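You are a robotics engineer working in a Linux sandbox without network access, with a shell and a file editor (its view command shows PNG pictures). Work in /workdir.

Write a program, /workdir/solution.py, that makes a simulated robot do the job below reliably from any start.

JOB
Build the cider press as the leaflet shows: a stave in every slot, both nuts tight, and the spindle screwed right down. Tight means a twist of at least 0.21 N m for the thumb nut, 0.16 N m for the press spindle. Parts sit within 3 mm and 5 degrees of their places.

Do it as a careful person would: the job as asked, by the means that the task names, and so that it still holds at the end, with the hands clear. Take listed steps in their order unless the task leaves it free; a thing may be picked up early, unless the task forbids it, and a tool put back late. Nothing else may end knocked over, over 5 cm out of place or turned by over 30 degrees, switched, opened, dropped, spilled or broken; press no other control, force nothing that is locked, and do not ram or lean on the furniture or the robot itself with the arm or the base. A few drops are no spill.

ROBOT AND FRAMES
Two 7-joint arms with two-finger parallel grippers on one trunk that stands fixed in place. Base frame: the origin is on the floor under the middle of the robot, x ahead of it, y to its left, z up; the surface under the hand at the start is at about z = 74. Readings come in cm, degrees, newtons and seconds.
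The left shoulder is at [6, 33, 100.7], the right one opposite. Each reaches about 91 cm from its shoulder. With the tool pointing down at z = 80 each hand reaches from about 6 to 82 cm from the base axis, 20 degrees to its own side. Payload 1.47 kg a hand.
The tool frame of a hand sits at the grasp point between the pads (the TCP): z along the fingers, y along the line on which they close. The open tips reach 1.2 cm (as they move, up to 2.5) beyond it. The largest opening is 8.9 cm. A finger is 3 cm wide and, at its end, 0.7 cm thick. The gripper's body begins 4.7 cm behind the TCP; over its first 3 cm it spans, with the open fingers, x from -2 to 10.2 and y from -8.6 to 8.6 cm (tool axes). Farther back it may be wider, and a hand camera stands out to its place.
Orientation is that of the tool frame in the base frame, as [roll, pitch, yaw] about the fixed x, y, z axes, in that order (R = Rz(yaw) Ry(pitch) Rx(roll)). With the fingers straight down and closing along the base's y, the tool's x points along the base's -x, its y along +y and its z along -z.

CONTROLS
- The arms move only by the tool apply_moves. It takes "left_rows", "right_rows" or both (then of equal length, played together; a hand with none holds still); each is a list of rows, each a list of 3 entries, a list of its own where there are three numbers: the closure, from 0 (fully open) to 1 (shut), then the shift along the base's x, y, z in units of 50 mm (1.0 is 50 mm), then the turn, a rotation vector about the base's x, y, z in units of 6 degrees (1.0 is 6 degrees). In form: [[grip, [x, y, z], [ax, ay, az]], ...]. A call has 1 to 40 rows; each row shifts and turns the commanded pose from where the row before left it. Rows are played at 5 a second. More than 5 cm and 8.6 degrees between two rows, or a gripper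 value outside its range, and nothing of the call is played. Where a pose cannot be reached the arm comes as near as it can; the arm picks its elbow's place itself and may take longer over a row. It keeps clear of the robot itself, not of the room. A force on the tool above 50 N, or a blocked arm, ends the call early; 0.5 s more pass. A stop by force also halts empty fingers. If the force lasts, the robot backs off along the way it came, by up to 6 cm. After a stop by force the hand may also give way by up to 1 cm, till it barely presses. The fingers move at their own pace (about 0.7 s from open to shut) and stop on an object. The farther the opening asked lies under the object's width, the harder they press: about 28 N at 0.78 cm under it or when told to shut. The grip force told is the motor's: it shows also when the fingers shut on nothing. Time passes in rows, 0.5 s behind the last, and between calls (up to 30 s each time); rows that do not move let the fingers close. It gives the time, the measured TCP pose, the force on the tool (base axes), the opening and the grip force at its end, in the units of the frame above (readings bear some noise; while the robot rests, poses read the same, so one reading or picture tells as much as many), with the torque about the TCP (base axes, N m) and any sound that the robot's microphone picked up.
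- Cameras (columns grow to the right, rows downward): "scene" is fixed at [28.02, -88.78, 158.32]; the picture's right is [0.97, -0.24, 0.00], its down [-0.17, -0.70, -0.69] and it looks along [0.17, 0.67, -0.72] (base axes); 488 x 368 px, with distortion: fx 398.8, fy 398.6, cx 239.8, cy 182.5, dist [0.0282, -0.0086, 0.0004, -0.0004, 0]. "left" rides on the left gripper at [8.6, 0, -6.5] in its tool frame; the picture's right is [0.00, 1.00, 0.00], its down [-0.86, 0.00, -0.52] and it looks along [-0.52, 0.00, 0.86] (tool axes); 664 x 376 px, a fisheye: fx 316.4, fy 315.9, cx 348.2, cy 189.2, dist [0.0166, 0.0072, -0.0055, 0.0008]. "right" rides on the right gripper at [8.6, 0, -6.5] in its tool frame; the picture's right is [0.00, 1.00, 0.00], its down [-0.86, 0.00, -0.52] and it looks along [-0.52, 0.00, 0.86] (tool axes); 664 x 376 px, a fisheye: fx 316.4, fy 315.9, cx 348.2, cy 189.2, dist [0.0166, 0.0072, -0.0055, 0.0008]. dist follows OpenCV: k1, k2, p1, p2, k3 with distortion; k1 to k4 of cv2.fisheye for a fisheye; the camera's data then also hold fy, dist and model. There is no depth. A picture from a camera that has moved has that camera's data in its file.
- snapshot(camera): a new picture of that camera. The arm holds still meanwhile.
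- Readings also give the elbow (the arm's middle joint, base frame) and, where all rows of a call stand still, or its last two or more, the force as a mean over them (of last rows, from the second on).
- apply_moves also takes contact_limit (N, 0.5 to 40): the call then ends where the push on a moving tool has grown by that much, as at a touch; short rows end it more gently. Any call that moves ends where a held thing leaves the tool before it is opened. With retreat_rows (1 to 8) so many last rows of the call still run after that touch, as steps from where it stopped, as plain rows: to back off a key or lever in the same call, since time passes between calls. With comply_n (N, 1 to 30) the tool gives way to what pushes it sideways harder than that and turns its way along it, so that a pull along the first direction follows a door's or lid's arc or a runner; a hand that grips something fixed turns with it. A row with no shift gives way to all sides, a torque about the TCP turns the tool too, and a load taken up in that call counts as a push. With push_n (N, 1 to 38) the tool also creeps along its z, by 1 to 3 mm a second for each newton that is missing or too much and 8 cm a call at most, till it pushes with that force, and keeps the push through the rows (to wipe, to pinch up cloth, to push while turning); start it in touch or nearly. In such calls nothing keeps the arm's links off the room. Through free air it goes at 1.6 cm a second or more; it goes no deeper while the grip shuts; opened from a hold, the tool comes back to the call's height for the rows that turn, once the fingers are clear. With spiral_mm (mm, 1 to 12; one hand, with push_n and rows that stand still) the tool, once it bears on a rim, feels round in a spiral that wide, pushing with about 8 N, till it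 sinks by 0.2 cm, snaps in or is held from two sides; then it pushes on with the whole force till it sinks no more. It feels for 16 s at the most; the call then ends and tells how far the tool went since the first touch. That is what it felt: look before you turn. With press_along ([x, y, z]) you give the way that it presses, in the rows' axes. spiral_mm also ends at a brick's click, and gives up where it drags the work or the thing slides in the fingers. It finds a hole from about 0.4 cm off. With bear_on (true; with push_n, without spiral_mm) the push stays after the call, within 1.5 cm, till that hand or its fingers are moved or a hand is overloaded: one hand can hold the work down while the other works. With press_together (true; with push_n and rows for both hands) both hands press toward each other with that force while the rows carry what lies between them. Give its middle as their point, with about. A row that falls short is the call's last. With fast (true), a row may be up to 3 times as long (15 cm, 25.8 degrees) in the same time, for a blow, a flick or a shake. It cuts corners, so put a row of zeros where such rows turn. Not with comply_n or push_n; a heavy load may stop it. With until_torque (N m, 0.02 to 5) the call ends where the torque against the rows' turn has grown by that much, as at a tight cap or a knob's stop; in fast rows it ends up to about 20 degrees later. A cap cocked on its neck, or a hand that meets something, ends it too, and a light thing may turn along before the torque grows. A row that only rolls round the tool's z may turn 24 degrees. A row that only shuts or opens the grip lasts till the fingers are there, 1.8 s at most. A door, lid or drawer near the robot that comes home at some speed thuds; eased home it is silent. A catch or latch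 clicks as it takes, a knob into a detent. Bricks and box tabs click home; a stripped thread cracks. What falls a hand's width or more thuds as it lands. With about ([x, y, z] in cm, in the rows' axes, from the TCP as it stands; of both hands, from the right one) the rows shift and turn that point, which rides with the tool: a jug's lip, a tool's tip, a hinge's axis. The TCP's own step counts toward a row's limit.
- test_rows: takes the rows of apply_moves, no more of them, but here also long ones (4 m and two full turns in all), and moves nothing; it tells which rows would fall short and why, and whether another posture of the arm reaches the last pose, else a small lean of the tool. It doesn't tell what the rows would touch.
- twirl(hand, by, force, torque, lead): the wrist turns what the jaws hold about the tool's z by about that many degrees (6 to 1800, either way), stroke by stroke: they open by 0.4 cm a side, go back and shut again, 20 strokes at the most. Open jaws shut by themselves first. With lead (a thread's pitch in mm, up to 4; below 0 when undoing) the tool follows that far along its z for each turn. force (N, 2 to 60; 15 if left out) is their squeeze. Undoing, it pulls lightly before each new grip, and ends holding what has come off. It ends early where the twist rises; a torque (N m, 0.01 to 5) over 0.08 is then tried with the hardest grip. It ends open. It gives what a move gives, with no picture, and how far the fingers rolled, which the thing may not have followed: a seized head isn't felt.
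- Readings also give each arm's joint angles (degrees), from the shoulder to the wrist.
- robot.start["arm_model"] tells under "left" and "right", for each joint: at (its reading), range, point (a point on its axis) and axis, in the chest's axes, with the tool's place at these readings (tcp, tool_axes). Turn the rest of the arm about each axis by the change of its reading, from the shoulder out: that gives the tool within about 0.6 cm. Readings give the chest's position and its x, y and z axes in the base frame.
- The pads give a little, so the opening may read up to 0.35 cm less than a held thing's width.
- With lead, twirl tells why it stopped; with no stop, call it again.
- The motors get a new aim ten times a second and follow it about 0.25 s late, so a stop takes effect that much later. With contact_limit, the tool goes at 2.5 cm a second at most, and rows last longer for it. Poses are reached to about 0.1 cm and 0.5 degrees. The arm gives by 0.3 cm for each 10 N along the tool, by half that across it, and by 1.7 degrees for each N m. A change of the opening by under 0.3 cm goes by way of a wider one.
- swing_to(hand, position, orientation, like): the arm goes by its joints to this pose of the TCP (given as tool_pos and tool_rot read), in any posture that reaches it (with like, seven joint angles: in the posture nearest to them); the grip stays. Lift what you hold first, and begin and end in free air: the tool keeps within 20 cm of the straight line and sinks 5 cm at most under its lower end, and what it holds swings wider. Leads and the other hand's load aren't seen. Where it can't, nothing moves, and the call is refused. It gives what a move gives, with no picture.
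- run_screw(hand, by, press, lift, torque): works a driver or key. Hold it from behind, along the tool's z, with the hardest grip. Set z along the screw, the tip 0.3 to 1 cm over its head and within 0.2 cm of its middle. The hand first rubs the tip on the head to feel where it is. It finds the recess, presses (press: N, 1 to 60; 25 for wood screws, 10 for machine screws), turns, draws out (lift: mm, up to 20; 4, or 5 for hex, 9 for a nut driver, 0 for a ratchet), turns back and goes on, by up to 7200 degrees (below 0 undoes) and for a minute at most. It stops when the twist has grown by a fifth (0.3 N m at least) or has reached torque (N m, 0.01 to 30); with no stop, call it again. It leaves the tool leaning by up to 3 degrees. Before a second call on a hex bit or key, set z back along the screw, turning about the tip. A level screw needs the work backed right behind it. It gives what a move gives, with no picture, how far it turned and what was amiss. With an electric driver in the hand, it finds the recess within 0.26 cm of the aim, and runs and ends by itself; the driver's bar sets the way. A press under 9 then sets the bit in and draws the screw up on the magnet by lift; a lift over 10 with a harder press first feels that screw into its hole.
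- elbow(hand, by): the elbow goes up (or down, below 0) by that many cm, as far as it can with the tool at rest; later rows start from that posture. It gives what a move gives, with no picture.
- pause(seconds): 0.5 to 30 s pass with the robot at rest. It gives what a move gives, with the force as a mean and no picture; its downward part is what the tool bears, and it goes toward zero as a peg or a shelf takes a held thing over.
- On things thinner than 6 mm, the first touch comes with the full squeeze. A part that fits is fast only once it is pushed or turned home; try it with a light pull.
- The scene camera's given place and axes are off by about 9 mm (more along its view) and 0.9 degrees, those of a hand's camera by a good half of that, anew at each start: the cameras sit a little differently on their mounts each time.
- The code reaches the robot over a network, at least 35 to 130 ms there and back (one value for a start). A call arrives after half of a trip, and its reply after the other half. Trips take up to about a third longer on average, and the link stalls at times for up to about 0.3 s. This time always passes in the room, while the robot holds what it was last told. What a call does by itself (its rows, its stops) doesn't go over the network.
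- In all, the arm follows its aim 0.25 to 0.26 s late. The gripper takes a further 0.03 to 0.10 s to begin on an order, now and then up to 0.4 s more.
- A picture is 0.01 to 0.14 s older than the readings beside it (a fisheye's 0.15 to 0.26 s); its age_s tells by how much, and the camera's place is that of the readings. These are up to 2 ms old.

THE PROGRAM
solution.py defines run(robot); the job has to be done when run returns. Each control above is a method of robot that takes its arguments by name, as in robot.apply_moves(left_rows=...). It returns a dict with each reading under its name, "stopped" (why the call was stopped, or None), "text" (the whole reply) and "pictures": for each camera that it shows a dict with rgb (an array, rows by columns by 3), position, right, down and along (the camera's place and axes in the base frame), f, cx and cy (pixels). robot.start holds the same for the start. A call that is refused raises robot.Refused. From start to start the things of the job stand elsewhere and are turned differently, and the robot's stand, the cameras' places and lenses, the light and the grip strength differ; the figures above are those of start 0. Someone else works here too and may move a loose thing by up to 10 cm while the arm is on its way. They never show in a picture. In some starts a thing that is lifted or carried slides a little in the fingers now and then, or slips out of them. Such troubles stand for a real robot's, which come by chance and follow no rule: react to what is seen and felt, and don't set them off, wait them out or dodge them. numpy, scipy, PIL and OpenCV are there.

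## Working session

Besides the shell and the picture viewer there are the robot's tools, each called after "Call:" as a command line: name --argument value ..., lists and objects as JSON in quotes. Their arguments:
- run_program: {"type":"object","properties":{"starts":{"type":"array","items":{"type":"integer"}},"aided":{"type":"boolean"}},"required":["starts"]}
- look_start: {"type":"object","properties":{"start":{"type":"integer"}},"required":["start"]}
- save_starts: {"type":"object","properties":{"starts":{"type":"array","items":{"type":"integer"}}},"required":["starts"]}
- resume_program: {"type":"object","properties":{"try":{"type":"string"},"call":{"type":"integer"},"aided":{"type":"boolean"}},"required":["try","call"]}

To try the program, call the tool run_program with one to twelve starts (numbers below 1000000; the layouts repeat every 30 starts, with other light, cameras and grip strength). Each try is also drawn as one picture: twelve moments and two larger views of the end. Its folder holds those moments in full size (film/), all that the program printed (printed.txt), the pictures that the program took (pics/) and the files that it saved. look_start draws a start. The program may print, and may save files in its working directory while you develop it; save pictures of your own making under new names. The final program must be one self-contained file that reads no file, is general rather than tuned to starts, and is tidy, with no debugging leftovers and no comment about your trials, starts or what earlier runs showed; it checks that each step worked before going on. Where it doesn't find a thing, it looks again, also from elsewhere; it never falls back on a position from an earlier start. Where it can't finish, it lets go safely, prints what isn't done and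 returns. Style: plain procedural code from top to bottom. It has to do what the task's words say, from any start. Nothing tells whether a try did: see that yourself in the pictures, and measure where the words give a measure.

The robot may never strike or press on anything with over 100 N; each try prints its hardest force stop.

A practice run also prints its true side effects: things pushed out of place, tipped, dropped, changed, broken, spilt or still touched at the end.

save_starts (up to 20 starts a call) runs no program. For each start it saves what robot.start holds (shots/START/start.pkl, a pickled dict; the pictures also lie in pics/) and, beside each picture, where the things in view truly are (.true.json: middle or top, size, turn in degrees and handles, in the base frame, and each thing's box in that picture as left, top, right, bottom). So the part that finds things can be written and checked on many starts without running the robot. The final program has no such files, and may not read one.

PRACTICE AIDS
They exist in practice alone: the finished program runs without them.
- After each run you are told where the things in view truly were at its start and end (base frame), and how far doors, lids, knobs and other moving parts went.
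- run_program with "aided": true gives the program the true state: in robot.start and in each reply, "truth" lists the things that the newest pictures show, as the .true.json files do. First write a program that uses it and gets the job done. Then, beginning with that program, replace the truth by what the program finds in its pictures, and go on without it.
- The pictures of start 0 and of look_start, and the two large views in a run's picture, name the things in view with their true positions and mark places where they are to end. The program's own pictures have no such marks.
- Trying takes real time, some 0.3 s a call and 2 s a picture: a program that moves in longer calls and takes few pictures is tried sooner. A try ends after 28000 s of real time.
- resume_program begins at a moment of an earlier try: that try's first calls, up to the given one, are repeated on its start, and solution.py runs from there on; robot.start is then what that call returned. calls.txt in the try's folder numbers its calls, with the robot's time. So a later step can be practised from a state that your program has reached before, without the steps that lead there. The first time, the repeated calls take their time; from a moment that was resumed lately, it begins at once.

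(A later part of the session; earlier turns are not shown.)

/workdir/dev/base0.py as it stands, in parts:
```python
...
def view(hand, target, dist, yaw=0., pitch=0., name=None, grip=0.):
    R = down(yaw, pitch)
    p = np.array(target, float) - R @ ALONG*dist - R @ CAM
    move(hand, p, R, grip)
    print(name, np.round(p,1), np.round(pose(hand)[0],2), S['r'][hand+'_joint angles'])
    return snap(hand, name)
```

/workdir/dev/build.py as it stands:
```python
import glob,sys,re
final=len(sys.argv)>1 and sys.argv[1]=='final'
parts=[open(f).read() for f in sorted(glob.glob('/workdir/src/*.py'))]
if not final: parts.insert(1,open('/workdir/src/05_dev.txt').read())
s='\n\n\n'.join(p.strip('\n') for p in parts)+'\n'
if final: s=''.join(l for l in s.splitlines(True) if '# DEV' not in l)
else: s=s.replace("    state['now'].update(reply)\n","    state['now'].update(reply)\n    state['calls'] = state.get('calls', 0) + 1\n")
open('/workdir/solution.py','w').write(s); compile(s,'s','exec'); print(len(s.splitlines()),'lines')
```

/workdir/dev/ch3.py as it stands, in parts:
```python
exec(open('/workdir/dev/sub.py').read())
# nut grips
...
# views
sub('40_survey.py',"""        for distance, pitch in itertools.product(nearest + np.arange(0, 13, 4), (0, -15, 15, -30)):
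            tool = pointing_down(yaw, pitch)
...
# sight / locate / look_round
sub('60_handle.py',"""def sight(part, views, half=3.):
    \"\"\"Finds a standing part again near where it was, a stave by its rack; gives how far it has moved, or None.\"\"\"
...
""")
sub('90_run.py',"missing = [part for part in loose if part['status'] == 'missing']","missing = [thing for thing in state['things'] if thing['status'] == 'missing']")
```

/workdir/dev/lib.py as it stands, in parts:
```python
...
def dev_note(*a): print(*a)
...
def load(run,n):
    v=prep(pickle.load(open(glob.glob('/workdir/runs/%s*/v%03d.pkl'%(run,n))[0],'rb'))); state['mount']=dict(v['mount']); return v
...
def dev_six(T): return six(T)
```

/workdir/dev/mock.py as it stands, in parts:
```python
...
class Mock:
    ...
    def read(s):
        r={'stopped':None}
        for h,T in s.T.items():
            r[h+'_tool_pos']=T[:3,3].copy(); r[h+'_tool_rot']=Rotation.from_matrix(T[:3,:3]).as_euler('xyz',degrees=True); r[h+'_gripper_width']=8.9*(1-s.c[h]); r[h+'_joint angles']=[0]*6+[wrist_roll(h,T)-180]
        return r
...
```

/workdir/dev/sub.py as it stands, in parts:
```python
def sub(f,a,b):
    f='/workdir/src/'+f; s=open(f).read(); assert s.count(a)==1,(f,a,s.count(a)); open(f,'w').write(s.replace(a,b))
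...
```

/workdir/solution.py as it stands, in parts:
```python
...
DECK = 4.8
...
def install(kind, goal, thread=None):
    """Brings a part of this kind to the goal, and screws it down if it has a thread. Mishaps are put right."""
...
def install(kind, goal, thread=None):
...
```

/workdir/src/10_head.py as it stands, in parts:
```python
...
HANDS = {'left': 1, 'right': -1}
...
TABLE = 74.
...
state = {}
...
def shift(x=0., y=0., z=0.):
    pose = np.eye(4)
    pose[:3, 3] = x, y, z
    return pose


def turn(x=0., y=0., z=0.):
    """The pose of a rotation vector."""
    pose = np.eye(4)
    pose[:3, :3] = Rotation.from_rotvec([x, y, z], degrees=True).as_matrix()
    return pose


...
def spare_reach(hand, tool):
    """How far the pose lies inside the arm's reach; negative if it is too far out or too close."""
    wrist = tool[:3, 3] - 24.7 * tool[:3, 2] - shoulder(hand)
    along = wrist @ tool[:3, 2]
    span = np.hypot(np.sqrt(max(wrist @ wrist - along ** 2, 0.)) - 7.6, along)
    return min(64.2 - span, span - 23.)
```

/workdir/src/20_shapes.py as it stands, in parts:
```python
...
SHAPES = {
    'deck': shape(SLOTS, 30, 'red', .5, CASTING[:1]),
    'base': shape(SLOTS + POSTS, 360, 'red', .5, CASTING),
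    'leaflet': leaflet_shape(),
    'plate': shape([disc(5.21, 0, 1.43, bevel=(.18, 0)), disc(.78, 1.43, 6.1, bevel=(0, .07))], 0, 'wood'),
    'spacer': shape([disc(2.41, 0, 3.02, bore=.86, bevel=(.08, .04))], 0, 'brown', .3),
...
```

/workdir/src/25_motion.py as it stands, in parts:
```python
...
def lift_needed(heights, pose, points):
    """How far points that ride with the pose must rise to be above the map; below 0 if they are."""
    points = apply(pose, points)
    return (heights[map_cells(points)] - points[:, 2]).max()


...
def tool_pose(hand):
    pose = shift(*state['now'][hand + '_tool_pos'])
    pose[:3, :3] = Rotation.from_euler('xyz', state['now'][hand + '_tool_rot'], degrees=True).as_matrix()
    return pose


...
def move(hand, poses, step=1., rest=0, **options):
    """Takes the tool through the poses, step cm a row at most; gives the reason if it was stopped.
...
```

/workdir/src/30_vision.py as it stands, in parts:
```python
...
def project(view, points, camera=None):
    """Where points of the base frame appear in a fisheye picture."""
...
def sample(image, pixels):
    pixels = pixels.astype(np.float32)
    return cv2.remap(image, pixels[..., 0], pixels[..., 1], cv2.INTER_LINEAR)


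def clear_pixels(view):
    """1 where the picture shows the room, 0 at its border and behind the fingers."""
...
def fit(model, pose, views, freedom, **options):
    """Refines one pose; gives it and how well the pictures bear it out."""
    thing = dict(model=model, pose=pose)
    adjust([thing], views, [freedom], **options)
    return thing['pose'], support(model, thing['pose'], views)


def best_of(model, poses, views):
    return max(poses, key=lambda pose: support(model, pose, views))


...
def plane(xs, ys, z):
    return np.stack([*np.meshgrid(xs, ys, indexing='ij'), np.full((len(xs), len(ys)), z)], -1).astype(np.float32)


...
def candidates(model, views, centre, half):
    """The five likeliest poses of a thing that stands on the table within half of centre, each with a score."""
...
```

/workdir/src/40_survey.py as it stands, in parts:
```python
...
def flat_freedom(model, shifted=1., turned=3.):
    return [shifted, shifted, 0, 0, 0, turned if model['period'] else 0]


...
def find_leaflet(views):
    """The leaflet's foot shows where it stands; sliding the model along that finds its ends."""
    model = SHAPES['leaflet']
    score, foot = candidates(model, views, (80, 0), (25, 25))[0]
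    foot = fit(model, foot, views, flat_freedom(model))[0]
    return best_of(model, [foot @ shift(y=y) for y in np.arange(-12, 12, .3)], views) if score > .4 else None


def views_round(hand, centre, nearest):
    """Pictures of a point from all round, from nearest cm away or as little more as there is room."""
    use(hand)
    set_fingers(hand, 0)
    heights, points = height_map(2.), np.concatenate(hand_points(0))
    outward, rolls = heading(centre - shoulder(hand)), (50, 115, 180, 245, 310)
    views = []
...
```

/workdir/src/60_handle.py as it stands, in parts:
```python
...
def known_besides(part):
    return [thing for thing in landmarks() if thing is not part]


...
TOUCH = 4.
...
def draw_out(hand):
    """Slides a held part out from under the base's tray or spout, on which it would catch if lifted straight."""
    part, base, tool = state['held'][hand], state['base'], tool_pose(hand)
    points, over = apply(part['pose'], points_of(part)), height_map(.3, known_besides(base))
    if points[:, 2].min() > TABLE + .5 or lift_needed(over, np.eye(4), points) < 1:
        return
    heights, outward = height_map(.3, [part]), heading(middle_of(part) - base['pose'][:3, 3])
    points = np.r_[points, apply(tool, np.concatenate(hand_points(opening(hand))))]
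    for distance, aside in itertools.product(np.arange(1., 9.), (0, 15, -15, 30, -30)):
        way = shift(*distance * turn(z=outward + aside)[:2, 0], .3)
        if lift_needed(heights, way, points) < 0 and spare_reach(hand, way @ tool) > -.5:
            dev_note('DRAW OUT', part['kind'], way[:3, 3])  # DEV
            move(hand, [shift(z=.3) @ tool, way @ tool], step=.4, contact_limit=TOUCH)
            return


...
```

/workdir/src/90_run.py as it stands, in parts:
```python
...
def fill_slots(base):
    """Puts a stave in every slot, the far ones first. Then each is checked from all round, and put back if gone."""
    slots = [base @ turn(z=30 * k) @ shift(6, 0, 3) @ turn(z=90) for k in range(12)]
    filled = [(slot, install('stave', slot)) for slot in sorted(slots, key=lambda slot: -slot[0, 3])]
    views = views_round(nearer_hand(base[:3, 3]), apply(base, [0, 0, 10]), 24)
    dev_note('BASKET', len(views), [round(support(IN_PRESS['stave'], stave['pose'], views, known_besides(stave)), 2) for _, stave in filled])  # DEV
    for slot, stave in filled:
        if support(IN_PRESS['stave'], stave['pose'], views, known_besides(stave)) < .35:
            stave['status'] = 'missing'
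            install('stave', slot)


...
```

View /tmp/a.png

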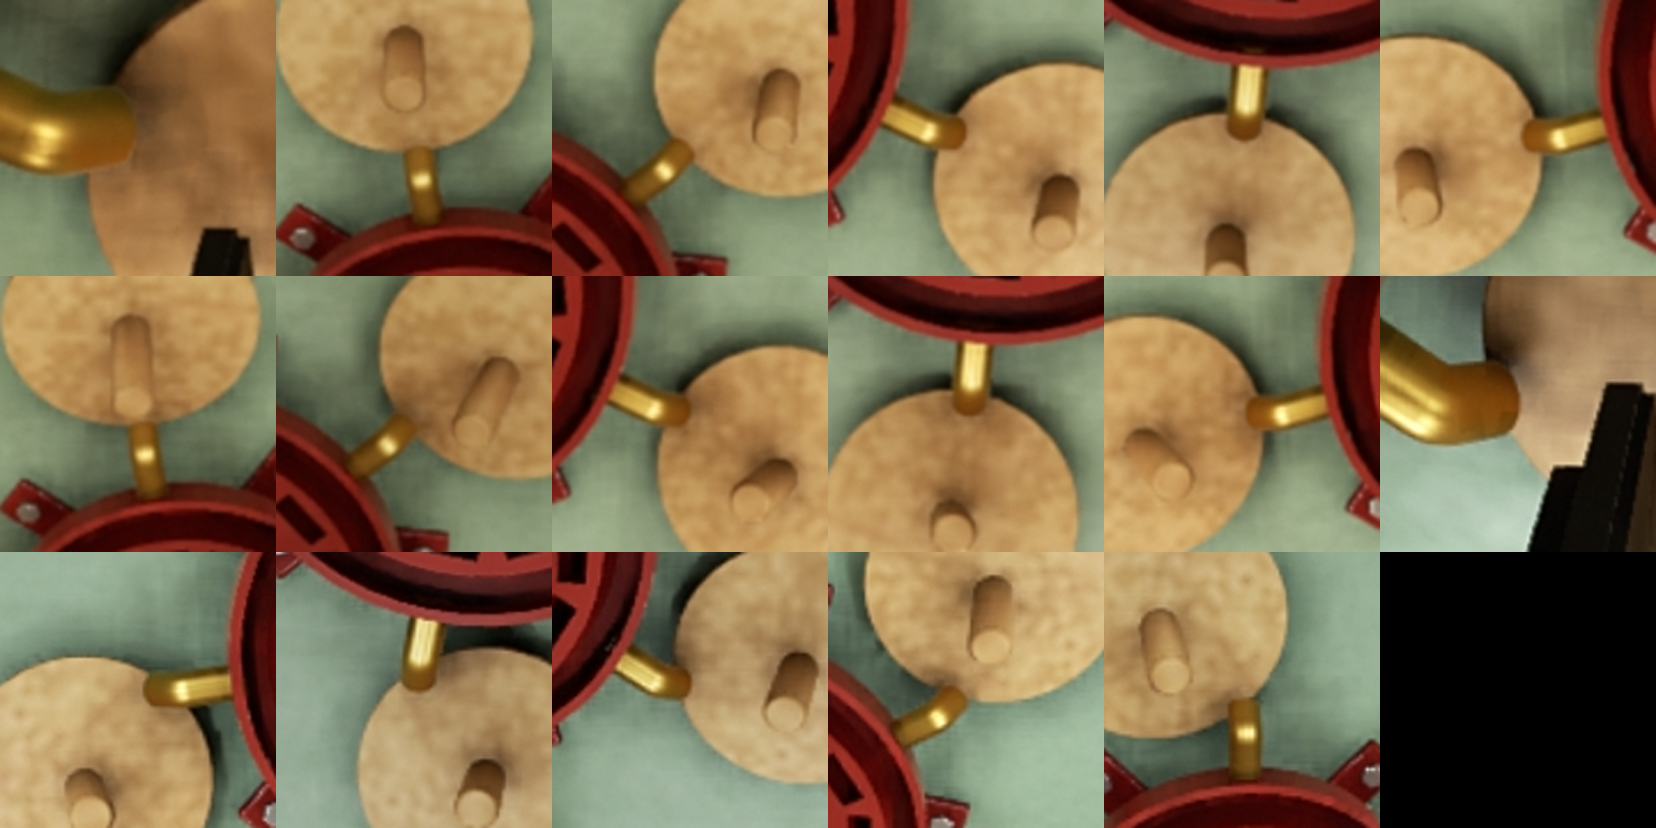

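```bash
cd /workdir && cat > /tmp/e.py <<'EOF'
exec(open('/workdir/dev/sub.py').read())
sub('60_handle.py','''    """Slides a held part out from under the base's tray or spout, on which it would catch if lifted straight."""''',
 '''    """Slides a held part out from under the base's tray or spout, which may pinch it and would catch it if lifted."""''')
sub('60_handle.py','''        way = shift(*distance * turn(z=outward + aside)[:2, 0], .3)
        if lift_needed(heights, way, points) < 0 and spare_reach(hand, way @ tool) > -.5:
            dev_note('DRAW OUT', part['kind'], way[:3, 3])  # DEV
            move(hand, [shift(z=.3) @ tool, way @ tool], step=.4, contact_limit=TOUCH)
            return
''','''        way = shift(*distance * turn(z=outward + aside)[:2, 0])
        if lift_needed(heights, way, points) < .3 and spare_reach(hand, way @ tool) > -.5:
            dev_note('DRAW OUT', part['kind'], way[:3, 3])  # DEV
            move(hand, [way @ tool], step=.25, rest=2, contact_limit=5 * TOUCH)
            dev_note('   drawn', (tool_pose(hand) - tool)[:3, 3], state['now'][hand + '_force'])  # DEV
            return
''')
sub('90_run.py','known_besides(stave)) < .35:','known_besides(stave)) < .27:')
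sub('40_survey.py','''    """The leaflet's foot shows where it stands; sliding the model along that finds its ends."""
    model = SHAPES['leaflet']
    score, foot = candidates(model, views, (80, 0), (25, 25))[0]
    foot = fit(model, foot, views, flat_freedom(model))[0]
    return best_of(model, [foot @ shift(y=y) for y in np.arange(-12, 12, .3)], views) if score > .4 else None
''','''    """The leaflet's foot shows where it stands; sliding the model along that finds its ends.

    White paper is lost in a picture that is too bright, so each camera is also asked alone.
    """
    model = SHAPES['leaflet']
    for some in views, *([view for view in views if view['hand'] == hand] for hand in HANDS):
        score, foot = candidates(model, some, (80, 0), (25, 25))[0]
        dev_note('  leaflet', round(score, 2), dev_six(foot))  # DEV
        if score > .4:
            foot = fit(model, foot, some, flat_freedom(model))[0]
            return best_of(model, [foot @ shift(y=y) for y in np.arange(-12, 12, .3)], some)
    return None
''')
EOF
python3 /tmp/e.py
cat > /tmp/t.py <<'EOF'
exec(open('/workdir/dev/lib.py').read())
def tt(views,mode):
    points = plane(np.arange(44., 76.), np.arange(-45., 45.), TABLE)
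    tones = np.concatenate([sample(view['tone'], project(view, points))[sample(clear_pixels(view),
                            project(view, points)) > .99] for view in views])
    green = tones[:, 1] / tones[:, 0]
    if mode==0: return np.median(tones[green > np.median(green)], 0)
    if mode==1:
        k=tones.max(1)<254; tones=tones[k]; green=green[k]
        return np.median(tones[green > np.median(green)], 0)
    if mode==2:
        return np.median(tones[(green > 1.02)&(tones[:,1]<254)], 0)
for r in ('033_start355','032_start311','028_start164','031_start240','033_start359','032_start303'):
    V=[load(r,n) for n in range(1,9)]
    for h in HANDS:
        W=[v for v in V if v['hand']==h]
        print(r,h,[ (t.round(),np.round(2*np.log([t[0]/t[1],t[1]/t[2]]),2)) for t in (tt(W,m) for m in range(3))])
EOF
python3 /tmp/t.py; OMP_NUM_THREADS=1 python3 dev/sv2.py 0 runs/033_start355 2>&1 | grep -v 'candidate\|deck\|mount err' | cut -c1-400
```

```text
033_start355 left [(array([187., 201., 183.], dtype=float32), array([-0.15,  0.19], dtype=float32)), (array([187., 201., 183.], dtype=float32), array([-0.15,  0.19], dtype=float32)), (array([188., 202., 185.], dtype=float32), array([-0.14,  0.18], dtype=float32))]
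033_start355 right [(array([257., 257., 249.], dtype=float32), array([-0.  ,  0.06], dtype=float32)), (array([219., 215., 185.], dtype=float32), array([0.04, 0.3 ], dtype=float32)), (array([219., 229., 202.], dtype=float32), array([-0.09,  0.25], dtype=float32))]
032_start311 left [(array([217., 228., 212.], dtype=float32), array([-0.1 ,  0.15], dtype=float32)), (array([217., 228., 212.], dtype=float32), array([-0.1 ,  0.15], dtype=float32)), (array([223., 233., 218.], dtype=float32), array([-0.09,  0.13], dtype=float32))]
032_start311 right [(array([215., 229., 213.], dtype=float32), array([-0.13,  0.15], dtype=float32)), (array([215., 229., 213.], dtype=float32), array([-0.13,  0.15], dtype=float32)), (array([220., 233., 218.], dtype=float32), array([-0.12,  0.13], dtype=float32))]
028_start164 left [(array([168., 170., 142.], dtype=float32), array([-0.02,  0.36], dtype=float32)), (array([168., 170., 142.], dtype=float32), array([-0.02,  0.36], dtype=float32)), (array([153., 156., 128.], dtype=float32), array([-0.04,  0.4 ], dtype=float32))]
028_start164 right [(array([192., 202., 174.], dtype=float32), array([-0.11,  0.3 ], dtype=float32)), (array([192., 202., 174.], dtype=float32), array([-0.11,  0.3 ], dtype=float32)), (array([192., 202., 174.], dtype=float32), array([-0.11,  0.3 ], dtype=float32))]
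031_start240 left [(array([176., 188., 166.], dtype=float32), array([-0.13,  0.25], dtype=float32)), (array([176., 188., 166.], dtype=float32), array([-0.13,  0.25], dtype=float32)), (array([178., 190., 168.], dtype=float32), array([-0.13,  0.25], dtype=float32))]
031_start240 right [(array([180., 195., 173.], dtype=float32), array([-0.16,  0.24], dtype=float32)), (array([180., 195., 173.], dtype=float32), array([-0.16,  0.24], dtype=float32)), (array([183., 197., 176.], dtype=float32), array([-0.15,  0.23], dtype=float32))]
033_start359 left [(array([217., 229., 206.], dtype=float32), array([-0.11,  0.21], dtype=float32)), (array([216., 228., 205.], dtype=float32), array([-0.11,  0.21], dtype=float32)), (array([219., 230., 208.], dtype=float32), array([-0.1,  0.2], dtype=float32))]
033_start359 right [(array([199., 209., 186.], dtype=float32), array([-0.09,  0.23], dtype=float32)), (array([199., 209., 186.], dtype=float32), array([-0.09,  0.23], dtype=float32)), (array([201., 210., 188.], dtype=float32), array([-0.09,  0.22], dtype=float32))]
032_start303 left [(array([213., 220., 198.], dtype=float32), array([-0.07,  0.21], dtype=float32)), (array([213., 220., 197.], dtype=float32), array([-0.07,  0.22], dtype=float32)), (array([216., 223., 201.], dtype=float32), array([-0.06,  0.21], dtype=float32))]
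032_start303 right [(array([193., 205., 186.], dtype=float32), array([-0.12,  0.19], dtype=float32)), (array([193., 205., 186.], dtype=float32), array([-0.12,  0.19], dtype=float32)), (array([195., 206., 188.], dtype=float32), array([-0.11,  0.19], dtype=float32))]
true mounts [array([ 0.14, -0.26, -0.34, -0.29,  0.32, -0.33]), array([-0.22,  0.13,  0.33,  0.61,  0.04, -0.22])]
find leaflet
  leaflet 0.3 [77.   -9.   74.    0.    0.    2.45]
  leaflet 0.86 [76.4   0.6  74.    0.    0.    2.45]
find rack
find rack
find beam
find hoop
find plate
find spindle
find spacer
find thrust block
find nut
find nut
mounts [array([ 0.14, -0.27, -0.34, -0.29,  0.31, -0.33]), array([-0.23,  0.12,  0.33,  0.61,  0.04, -0.22])]
things [('base', array([53.71, -4.86,  0.02]), 0.81), ('leaflet', array([76.6 , -4.29,  2.89]), 0.55), ('rack', array([42.34, 19.18, 61.24]), 0.79), ('rack', array([ 42.94, -22.91, -82.47]), 0.79), ('beam', array([55.04, 33.15, -1.86]), 0.84), ('hoop', array([63.67, 14.53, -0.5 ]), 0.94), ('plate', array([66.44, -5.24, -0.5 ]), 0.74), ('spindle', array([ 63.54, -36.28,  -3.32]), 0.84), ('spacer', 
```

```bash
cd /workdir && cat dev/with.py; cat > dev/plate1.py <<'EOF'
def build(undone):
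    base = state['base']['pose']
    plate = install('plate', base @ shift(z=DECK))
    install('spacer', plate['pose'] @ shift(z=1.43))
def dev_side_view(): pass
EOF
python3 dev/with.py dev/plate1.py; tail -8 solution.py
```

```text
import sys,subprocess
subprocess.run(['python3','/workdir/dev/build.py'])
s=open('/workdir/solution.py').read()+'\n\n'+open('/workdir/dev/harness.py').read()+'\n\n'+open(sys.argv[1]).read()
for a in sys.argv[2:]: s+='\n'+a+'\n'
open('/workdir/solution.py','w').write(s); compile(s,'s','exec')
1682 lines
    state['table'] = w.get('table') or (P.min(0), P.max(0)); state['random'] = np.random.default_rng(0)


def build(undone):
    base = state['base']['pose']
    plate = install('plate', base @ shift(z=DECK))
    install('spacer', plate['pose'] @ shift(z=1.43))
def dev_side_view(): pass
```

Call:
run_program --starts '[348,351,258,356,358,355]'

```text
start 348: the program ran to its end; ended at 775 s after 347 calls; force stops 0; side effects: none; picture: runs/034_start348/film.png
truly, at the start (base frame, cm): oak stave middle [32.8, 22.4, 79.8], turned -73.0 degrees; oak stave middle [34.0, 18.6, 79.8], turned -73.0 degrees; oak stave middle [35.2, 14.8, 79.8], turned -73.0 degrees; oak stave middle [38.3, 24.1, 79.8], turned -73.0 degrees; oak stave middle [39.5, 20.3, 79.8], turned -73.0 degrees; oak stave middle [40.7, 16.5, 79.8], turned -73.0 degrees; oak stave middle [27.8, -25.6, 79.8], turned -78.0 degrees; oak stave middle [28.6, -29.5, 79.8], turned -78.0 degrees; oak stave middle [29.4, -33.5, 79.8], turned -78.0 degrees; oak stave middle [33.5, -24.5, 79.8], turned -78.0 degrees; oak stave middle [34.3, -28.4, 79.8], turned -78.0 degrees; oak stave middle [35.1, -32.3, 79.8], turned -78.0 degrees; pressing plate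 middle [27.3, -4.7, 77.1], turned -106.0 degrees; spacer block middle [47.6, -30.3, 75.5], turned -33.0 degrees; iron thrust block middle [53.3, -18.7, 75.6], turned 155.0 degrees; basket hoop middle [55.8, 20.6, 75.0], turned -83.0 degrees
truly, at the end (base frame, cm): oak stave middle [32.8, 22.4, 79.8], turned -73.0 degrees; oak stave middle [34.0, 18.6, 79.8], turned -73.0 degrees; oak stave middle [35.2, 14.8, 79.8], turned -73.0 degrees; oak stave middle [38.3, 24.1, 79.8], turned -73.0 degrees; oak stave middle [40.7, 16.5, 79.8], turned -73.0 degrees; oak stave middle [27.8, -25.6, 79.8], turned -78.0 degrees; oak stave middle [28.6, -29.5, 79.8], turned -78.0 degrees; oak stave middle [29.4, -33.5, 79.8], turned -78.0 degrees; oak stave middle [33.5, -24.5, 79.8], turned -78.0 degrees; oak stave middle [34.3, -28.4, 79.8], turned -78.0 degrees; oak stave middle [35.1, -32.3, 79.8], turned -78.0 degrees; pressing plate middle [43.5, -5.0, 81.8], turned -66.0 degrees; spacer block middle [43.5, -5.0, 81.7], turned 7.0 degrees; iron thrust block middle [53.3, -18.7, 75.6], turned 155.0 degrees; basket hoop middle [55.8, 20.6, 75.0], turned -83.0 degrees; cross beam middle [41.6, 36.7, 75.3], turned 15.0 degrees
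Trying again, as the plate has slipped out of the fingers.
Trying again, as the plate has slipped out of the fingers.
Trying again, as the plate has slipped out of the fingers.
Trying again, as the plate has slipped out of the fingers.
Trying again, as the plate has slipped out of the fingers.
Trying again, as the plate has slipped out of the fingers.
The press is built.

start 351: the program ran to its end; ended at 287 s after 136 calls; force stops 0; side effects: none; picture: runs/034_start351/film.png
truly, at the start (base frame, cm): oak stave middle [37.4, 24.7, 79.8], turned -108.0 degrees; oak stave middle [36.2, 20.9, 79.8], turned -108.0 degrees; oak stave middle [35.0, 17.1, 79.8], turned -108.0 degrees; oak stave middle [42.9, 22.9, 79.8], turned -108.0 degrees; oak stave middle [41.7, 19.1, 79.8], turned -108.0 degrees; oak stave middle [40.5, 15.3, 79.8], turned -108.0 degrees; oak stave middle [41.8, -17.5, 79.8], turned -110.0 degrees; oak stave middle [40.5, -21.3, 79.8], turned -110.0 degrees; oak stave middle [39.1, -25.1, 79.8], turned -110.0 degrees; oak stave middle [47.3, -19.5, 79.8], turned -110.0 degrees; oak stave middle [45.9, -23.3, 79.8], turned -110.0 degrees; oak stave middle [44.6, -27.0, 79.8], turned -110.0 degrees; pressing plate middle [33.7, -3.5, 77.1], turned -146.0 degrees; spacer block middle [28.9, -16.5, 75.5], turned -71.0 degrees; iron thrust block middle [49.0, -41.8, 75.6], turned -29.0 degrees; basket hoop middle [56.4, 21.8, 75.0], turned -109.0 degrees
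truly, at the end (base frame, cm): oak stave middle [37.4, 24.7, 79.8], turned -108.0 degrees; oak stave middle [36.2, 20.9, 79.8], turned -108.0 degrees; oak stave middle [35.0, 17.1, 79.8], turned -108.0 degrees; oak stave middle [42.9, 22.9, 79.8], turned -108.0 degrees; oak stave middle [41.7, 19.1, 79.8], turned -108.0 degrees; oak stave middle [40.5, 15.3, 79.8], turned -108.0 degrees; oak stave middle [41.8, -17.5, 79.8], turned -110.0 degrees; oak stave middle [40.5, -21.3, 79.8], turned -110.0 degrees; oak stave middle [39.1, -25.1, 79.8], turned -110.0 degrees; oak stave middle [47.3, -19.5, 79.8], turned -110.0 degrees; oak stave middle [45.9, -23.3, 79.8], turned -110.0 degrees; oak stave middle [44.6, -27.0, 79.8], turned -110.0 degrees; pressing plate middle [48.3, 0.0, 81.8], turned -72.0 degrees; spacer block middle [48.3, 0.0, 81.7], turned -40.0 degrees; iron thrust block middle [49.0, -41.8, 75.6], turned -29.0 degrees; basket hoop middle [56.4, 21.8, 75.0], turned -109.0 degrees
Trying again, as the plate has slipped out of the fingers.
The press is built.

start 258: the program ran to its end; ended at 415 s after 193 calls; force stops 0; side effects: none; picture: runs/034_start258/film.png
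truly, at the start (base frame, cm): oak stave middle [32.8, 22.4, 79.8], turned -73.0 degrees; oak stave middle [34.0, 18.6, 79.8], turned -73.0 degrees; oak stave middle [35.2, 14.8, 79.8], turned -73.0 degrees; oak stave middle [38.3, 24.1, 79.8], turned -73.0 degrees; oak stave middle [39.5, 20.3, 79.8], turned -73.0 degrees; oak stave middle [40.7, 16.5, 79.8], turned -73.0 degrees; oak stave middle [27.8, -25.6, 79.8], turned -78.0 degrees; oak stave middle [28.6, -29.5, 79.8], turned -78.0 degrees; oak stave middle [29.4, -33.5, 79.8], turned -78.0 degrees; oak stave middle [33.5, -24.5, 79.8], turned -78.0 degrees; oak stave middle [34.3, -28.4, 79.8], turned -78.0 degrees; oak stave middle [35.1, -32.3, 79.8], turned -78.0 degrees; pressing plate middle [27.3, -4.7, 77.1], turned -106.0 degrees; spacer block middle [47.6, -30.3, 75.5], turned -33.0 degrees; iron thrust block middle [53.3, -18.7, 75.6], turned 155.0 degrees; basket hoop middle [55.8, 20.6, 75.0], turned -83.0 degrees
truly, at the end (base frame, cm): oak stave middle [32.8, 22.4, 79.8], turned -73.0 degrees; oak stave middle [34.0, 18.6, 79.8], turned -73.0 degrees; oak stave middle [35.2, 14.8, 79.8], turned -73.0 degrees; oak stave middle [38.3, 24.1, 79.8], turned -73.0 degrees; oak stave middle [39.5, 20.3, 79.8], turned -73.0 degrees; oak stave middle [40.7, 16.5, 79.8], turned -73.0 degrees; oak stave middle [27.8, -25.6, 79.8], turned -78.0 degrees; oak stave middle [28.6, -29.5, 79.8], turned -78.0 degrees; oak stave middle [29.4, -33.5, 79.8], turned -78.0 degrees; oak stave middle [33.5, -24.5, 79.8], turned -78.0 degrees; oak stave middle [34.3, -28.4, 79.8], turned -78.0 degrees; oak stave middle [35.1, -32.3, 79.8], turned -78.0 degrees; pressing plate middle [43.4, -5.0, 81.8], turned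 13.0 degrees; spacer block middle [43.4, -5.0, 81.7], turned 11.0 degrees; iron thrust block middle [53.3, -18.7, 75.6], turned 155.0 degrees; basket hoop middle [55.8, 20.6, 75.0], turned -83.0 degrees
Trying again, as the plate has slipped out of the fingers.
Trying again, as the plate has slipped out of the fingers.
Trying again, as the plate has slipped out of the fingers.
The press is built.

start 356: the program ran to its end; ended at 244 s after 114 calls; force stops 0; side effects: none; picture: runs/034_start356/film.png
truly, at the start (base frame, cm): oak stave middle [42.4, 26.1, 79.8], turned -126.0 degrees; oak stave middle [40.0, 22.9, 79.8], turned -126.0 degrees; oak stave middle [37.7, 19.6, 79.8], turned -126.0 degrees; oak stave middle [47.1, 22.7, 79.8], turned -126.0 degrees; oak stave middle [44.7, 19.5, 79.8], turned -126.0 degrees; oak stave middle [42.4, 16.2, 79.8], turned -126.0 degrees; oak stave middle [47.6, -18.0, 79.8], turned -85.0 degrees; oak stave middle [47.9, -22.0, 79.8], turned -85.0 degrees; oak stave middle [48.3, -26.0, 79.8], turned -85.0 degrees; oak stave middle [53.4, -17.5, 79.8], turned -85.0 degrees; oak stave middle [53.7, -21.5, 79.8], turned -85.0 degrees; oak stave middle [54.1, -25.5, 79.8], turned -85.0 degrees; pressing plate middle [64.8, 0.6, 77.0], turned -150.0 degrees; spacer block middle [49.2, -38.2, 75.5], turned 35.0 degrees; iron thrust block middle [63.4, -14.3, 75.6], turned 28.0 degrees; basket hoop middle [69.7, 23.2, 75.0], turned -87.0 degrees
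truly, at the end (base frame, cm): oak stave middle [42.4, 26.1, 79.8], turned -126.0 degrees; oak stave middle [40.0, 22.9, 79.8], turned -126.0 degrees; oak stave middle [37.7, 19.6, 79.8], turned -126.0 degrees; oak stave middle [47.1, 22.7, 79.8], turned -126.0 degrees; oak stave middle [44.7, 19.5, 79.8], turned -126.0 degrees; oak stave middle [42.4, 16.2, 79.8], turned -126.0 degrees; oak stave middle [47.6, -18.0, 79.8], turned -85.0 degrees; oak stave middle [47.9, -22.0, 79.8], turned -85.0 degrees; oak stave middle [48.3, -26.0, 79.8], turned -85.0 degrees; oak stave middle [53.4, -17.5, 79.8], turned -85.0 degrees; oak stave middle [53.7, -21.5, 79.8], turned -85.0 degrees; oak stave middle [54.1, -25.5, 79.8], turned -85.0 degrees; pressing plate middle [53.5, 0.0, 81.8], turned -165.0 degrees; spacer block middle [53.5, 0.0, 81.7], turned 65.0 degrees; iron thrust block middle [63.4, -14.3, 75.6], turned 28.0 degrees; basket hoop middle [69.7, 23.2, 75.0], turned -87.0 degrees
The press is built.

start 358: the program ran to its end; ended at 240 s after 116 calls; force stops 0; side effects: none; picture: runs/034_start358/film.png
truly, at the start (base frame, cm): oak stave middle [45.8, 21.7, 79.8], turned -101.0 degrees; oak stave middle [45.0, 17.8, 79.8], turned -101.0 degrees; oak stave middle [44.3, 13.9, 79.8], turned -101.0 degrees; oak stave middle [51.5, 20.6, 79.8], turned -101.0 degrees; oak stave middle [50.7, 16.7, 79.8], turned -101.0 degrees; oak stave middle [49.9, 12.8, 79.8], turned -101.0 degrees; oak stave middle [39.7, -8.0, 79.8], turned -88.0 degrees; oak stave middle [39.9, -12.0, 79.8], turned -88.0 degrees; oak stave middle [40.0, -16.0, 79.8], turned -88.0 degrees; oak stave middle [45.5, -7.8, 79.8], turned -88.0 degrees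; oak stave middle [45.7, -11.8, 79.8], turned -88.0 degrees; oak stave middle [45.8, -15.8, 79.8], turned -88.0 degrees; pressing plate middle [71.7, 2.9, 77.0], turned -173.0 degrees; spacer block middle [85.2, -35.9, 75.5], turned 25.0 degrees; iron thrust block middle [46.6, -26.5, 75.6], turned -128.0 degrees; basket hoop middle [68.4, 23.7, 75.0], turned -87.0 degrees
truly, at the end (base frame, cm): oak stave middle [45.8, 21.7, 79.8], turned -101.0 degrees; oak stave middle [45.0, 17.8, 79.8], turned -101.0 degrees; oak stave middle [44.3, 13.9, 79.8], turned -101.0 degrees; oak stave middle [51.5, 20.6, 79.8], turned -101.0 degrees; oak stave middle [50.7, 16.7, 79.8], turned -101.0 degrees; oak stave middle [49.9, 12.8, 79.8], turned -101.0 degrees; oak stave middle [39.7, -8.0, 79.8], turned -88.0 degrees; oak stave middle [39.9, -12.0, 79.8], turned -88.0 degrees; oak stave middle [40.0, -16.0, 79.8], turned -88.0 degrees; oak stave middle [45.5, -7.8, 79.8], turned -88.0 degrees; oak stave middle [45.7, -11.8, 79.8], turned -88.0 degrees; oak stave middle [45.8, -15.8, 79.8], turned -88.0 degrees; pressing plate middle [58.5, -0.1, 81.8], turned -173.0 degrees; spacer block middle [58.4, -0.1, 81.7], turned 23.0 degrees; iron thrust block middle [46.6, -26.5, 75.6], turned -128.0 degrees; basket hoop middle [68.4, 23.7, 75.0], turned -87.0 degrees
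The press is built.

start 355: the program ran to its end; ended at 242 s after 115 calls; force stops 0; side effects: none; picture: runs/034_start355/film.png
truly, at the start (base frame, cm): oak stave middle [41.5, 24.0, 79.8], turned -119.0 degrees; oak stave middle [39.6, 20.5, 79.8], turned -119.0 degrees; oak stave middle [37.6, 16.9, 79.8], turned -119.0 degrees; oak stave middle [46.6, 21.2, 79.8], turned -119.0 degrees; oak stave middle [44.7, 17.7, 79.8], turned -119.0 degrees; oak stave middle [42.7, 14.1, 79.8], turned -119.0 degrees; oak stave middle [39.3, -19.5, 79.8], turned -82.0 degrees; oak stave middle [39.8, -23.5, 79.8], turned -82.0 degrees; oak stave middle [40.4, -27.4, 79.8], turned -82.0 degrees; oak stave middle [45.0, -18.7, 79.8], turned -82.0 degrees; oak stave middle [45.6, -22.7, 79.8], turned -82.0 degrees; oak stave middle [46.1, -26.7, 79.8], turned -82.0 degrees; pressing plate middle [66.2, -5.4, 77.0], turned 140.0 degrees; spacer block middle [52.7, -39.8, 75.5], turned 19.0 degrees; iron thrust block middle [40.9, -41.9, 75.6], turned 31.0 degrees; basket hoop middle [63.4, 14.4, 75.0], turned 18.0 degrees
truly, at the end (base frame, cm): oak stave middle [41.5, 24.0, 79.8], turned -119.0 degrees; oak stave middle [39.6, 20.5, 79.8], turned -119.0 degrees; oak stave middle [37.6, 16.9, 79.8], turned -119.0 degrees; oak stave middle [46.6, 21.2, 79.8], turned -119.0 degrees; oak stave middle [44.7, 17.7, 79.8], turned -119.0 degrees; oak stave middle [42.7, 14.1, 79.8], turned -119.0 degrees; oak stave middle [39.3, -19.5, 79.8], turned -82.0 degrees; oak stave middle [39.8, -23.5, 79.8], turned -82.0 degrees; oak stave middle [40.4, -27.4, 79.8], turned -82.0 degrees; oak stave middle [45.0, -18.7, 79.8], turned -82.0 degrees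; oak stave middle [45.6, -22.7, 79.8], turned -82.0 degrees; oak stave middle [46.1, -26.7, 79.8], turned -82.0 degrees; pressing plate middle [53.5, -4.9, 81.8], turned 141.0 degrees; spacer block middle [53.5, -4.9, 81.7], turned 79.0 degrees; iron thrust block middle [40.9, -41.9, 75.6], turned 31.0 degrees; basket hoop middle [63.4, 14.4, 75.0], turned 18.0 degrees
The press is built.
```

```bash
cd /workdir; for s in 348 351 258; do echo == $s; grep 'gripped\|DRAW\|drawn\|stopped\|MISHAP\|locate\|PLAN\|check' runs/034_start$s/log.txt | cut -c1-200; done; cat runs/034_start348/calls.txt | sed -n '80,88p'
```

```text
== 348
[71 149s] PLAN plate left 0.8 1.59 1.6 lead 0.0 leans [0, 0] [ 43.49  -5.02  78.8    0.     0.   135.04]
[83 188s] gripped 1.6 25.0 [-0.8, 1.9, 4.1]
[83 188s] DRAW OUT plate [-2.    0.04  0.  ]
[84 190s] stopped 
[84 190s]    drawn [-0.1   0.1   0.02] [1.3, 1.1, 0.2]
[85 193s] MISHAP the plate has slipped out of the fingers
[106 229s] locate plate 0.94 [27.15 -4.76 74.94] tilt 3.1
[106 229s] PLAN plate left 0.9 1.59 1.6 lead 0.0 leans [3, 0] [ 43.49  -5.02  78.8    0.     0.   135.04]
[116 271s] gripped 1.61 24.6 [-0.7, -0.7, 0.1]
[116 271s] DRAW OUT plate [-2.    0.03  0.  ]
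[117 274s]    drawn [-1.    0.2   0.07] [13.1, 0.6, -0.2]
[118 276s] MISHAP the plate has slipped out of the fingers
[139 314s] locate plate 0.94 [27.13 -4.78 74.94] tilt 3.2
[139 314s] PLAN plate right 1.3 1.59 1.6 lead 0.0 leans [3, 0] [  43.49   -5.02   78.8    -0.     -0.   -149.96]
[149 352s] gripped 1.56 25.0 [0.5, -0.2, -0.2]
[149 352s] DRAW OUT plate [-2.    0.03  0.  ]
[150 355s]    drawn [-1.36 -0.2   0.13] [13.6, -6.3, 1.0]
[151 357s] MISHAP the plate has slipped out of the fingers
[172 392s] locate plate 0.95 [27.14 -4.52 74.8 ] tilt 1.7
[172 392s] PLAN plate left 1.2 1.59 1.6 lead 0.0 leans [2, 0] [ 43.49  -5.02  78.8    0.     0.   135.04]
[182 427s] gripped 1.58 24.5 [0.2, 0.2, -0.8]
[182 427s] DRAW OUT plate [-2.    0.06  0.  ]
[183 430s]    drawn [-0.97  0.5   0.14] [16.8, 4.1, 0.0]
[184 432s] MISHAP the plate has slipped out of the fingers
[205 468s] locate plate 0.92 [27.04 -4.82 74.96] tilt 3.7
[205 468s] PLAN plate right 1.3 1.59 1.6 lead 0.0 leans [4, 0] [  43.49   -5.02   78.8    -0.     -0.   -149.96]
[215 502s] gripped 1.6 24.4 [-0.6, -1.9, 0.5]
[215 502s] DRAW OUT plate [-2.    0.02  0.  ]
[216 505s]    drawn [-1.33 -0.03  0.12] [14.5, -3.4, -0.2]
[217 507s] MISHAP the plate has slipped out of the fingers
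[238 542s] locate plate 0.93 [27.01 -4.73 75.1 ] tilt 5.4
[238 542s] PLAN plate right 1.3 1.59 1.6 lead 0.0 leans [6, 10] [  43.49   -5.02   78.8    -0.     -0.   -149.96]
[248 577s] gripped 1.57 25.5 [0.3, -1.0, 0.4]
[248 577s] DRAW OUT plate [-2.    0.03  0.  ]
[249 580s]    drawn [-1.25  0.34  0.21] [17.1, 7.3, -5.9]
[250 582s] MISHAP the plate has slipped out of the fingers
[268 605s] locate plate 0.93 [26.93 -5.42 75.27] tilt 7.4
[268 605s] PLAN plate right 1.4 1.59 1.6 lead 0.0 leans [3, 10] [  43.49   -5.02   78.8    -0.     -0.   -149.96]
[278 639s] gripped 1.55 25.2 [0.8, -0.1, 0.9]
[278 639s] DRAW OUT plate [-2.   -0.05  0.  ]
[279 642s]    drawn [-1.53 -0.03 -0.03] [13.5, -0.2, 0.0]
[285 652s] stopped 
[288 655s] check plate 0.13 [ 0.03 -0.03  0.    0.    0.   -0.  ]
[309 690s] locate plate 0.91 [44.74 -4.3  79.54] tilt 0.3
[309 690s] PLAN plate right 1.0 1.59 1.6 lead 0.0 leans [0, 0] [  43.49   -5.02   78.8    -0.     -0.   -149.96]
[315 714s] gripped 1.61 24.7 [0.1, -1.0, 0.7]
[321 723s] stopped 
[324 726s] check plate 0.89 [-0.12 -0.02  0.    0.    0.   -0.  ]
[324 726s] PLAN spacer right 0.9 4.8 1.6 lead 4.7 leans [10, 10] [  43.59   -4.94   80.23   -0.     -0.   -149.96]
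[333 743s] gripped 4.44 24.6 [-0.9, 0.7, 0.0]
[340 762s] stopped 
[343 766s] check spacer 0.8 [ 0.02  0.01  0.    0.    0.   -0.  ]
== 351
[68 140s] PLAN plate left 0.8 1.59 1.6 lead 0.0 leans [0, 0] [ 48.5   -0.01  78.8    0.     0.   135.06]
[76 167s] gripped 1.57 28.0 [1.1, 1.2, -0.1]
[76 167s] DRAW OUT plate [-1.76 -0.95  0.  ]
[77 169s] stopped 
[77 169s]    drawn [-0.03 -0.03 -0.03] [0.6, 2.8, 3.7]
[78 171s] MISHAP the plate has slipped out of the fingers
[96 195s] locate plate 0.94 [33.51 -3.48 75.27] tilt 7.4
[96 195s] PLAN plate left 0.9 1.59 1.6 lead 0.0 leans [7, 0] [ 48.5   -0.01  78.8    0.     0.   135.06]
[102 223s] gripped 1.6 28.1 [-1.1, 0.6, -0.1]
[102 223s] DRAW OUT plate [-1.77 -0.94  0.  ]
[103 226s] stopped 
[103 226s]    drawn [-0.2  -0.04 -0.18] [1.3, 0.0, 0.1]
[108 235s] stopped 
[109 237s] stopped 
[112 240s] check plate 0.93 [0.08 0.09 0.   0.   0.   0.  ]
[112 240s] PLAN spacer left 0.9 4.8 1.6 lead 4.7 leans [10, 10] [ 48.38  -0.01  80.23   0.     0.   135.06]
[121 255s] gripped 4.76 28.4 [-0.1, -0.7, -1.1]
[129 274s] stopped 
[132 277s] check spacer 0.78 [-0.02  0.08  0.    0.    0.    0.  ]
== 258
[71 148s] PLAN plate left 0.8 1.59 1.6 lead 0.0 leans [0, 0] [ 43.5   -5.01  78.8    0.     0.   134.99]
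[79 174s] gripped 1.56 24.3 [0.9, -0.4, -0.1]
[79 174s] DRAW OUT plate [-2.    0.03  0.  ]
[80 176s] stopped 
[80 176s]    drawn [-0.05  0.04  0.  ] [2.5, 0.5, 0.4]
[81 178s] MISHAP the plate has slipped out of the fingers
[99 203s] locate plate 0.95 [27.15 -4.73 74.93] tilt 3.2
[99 203s] PLAN plate left 0.9 1.59 1.6 lead 0.0 leans [3, 0] [ 43.5   -5.01  78.8    0.     0.   134.99]
[105 232s] gripped 1.6 23.3 [-1.3, -2.5, 0.5]
[105 232s] DRAW OUT plate [-2.    0.03  0.  ]
[106 235s]    drawn [-0.9   0.21  0.08] [16.5, 1.0, 0.1]
[107 238s] MISHAP the plate has slipped out of the fingers
[125 261s] locate plate 0.92 [27.08 -4.8  75.17] tilt 6.1
[125 261s] PLAN plate left 0.9 1.59 1.6 lead 0.0 leans [6, 0] [ 43.5   -5.01  78.8    0.     0.   134.99]
[131 287s] gripped 1.55 24.5 [-0.4, 0.8, 0.4]
[131 287s] DRAW OUT plate [-2.    0.02  0.  ]
[132 290s]    drawn [-1.03  0.1  -0.04] [16.8, -0.5, -0.6]
[133 292s] MISHAP the plate has slipped out of the fingers
[151 315s] locate plate 0.92 [26.99 -4.74 75.51] tilt 9.5
[151 315s] PLAN plate left 1.4 1.59 1.6 lead 0.0 leans [3, 10] [ 43.5   -5.01  78.8    0.     0.   134.99]
[157 342s] gripped 1.59 23.9 [-0.8, 1.5, 1.6]
[157 342s] DRAW OUT plate [-2.    0.03  0.  ]
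[158 344s] stopped 
[158 344s]    drawn [-0.61  0.1  -0.18] [-2.5, 1.8, 0.8]
[164 356s] stopped 
[167 359s] check plate 0.92 [-0.01  0.03  0.    0.    0.    0.  ]
[167 359s] PLAN spacer right 1.3 4.8 1.6 lead 4.7 leans [10, 10] [  43.48   -5.03   80.23   -0.     -0.   -150.01]
[179 384s] gripped 4.6 24.2 [0.0, 1.1, 0.4]
[186 403s] stopped 
[189 406s] check spacer 0.67 [0.03 0.01 0.   0.   0.   0.  ]
80 184.5 s apply_moves
81 186.5 s apply_moves
82 186.6 s snapshot
83 188.4 s apply_moves
84 190.3 s apply_moves
85 192.9 s apply_moves
86 194.7 s apply_moves
87 195.6 s apply_moves
88 201.8 s apply_moves
```

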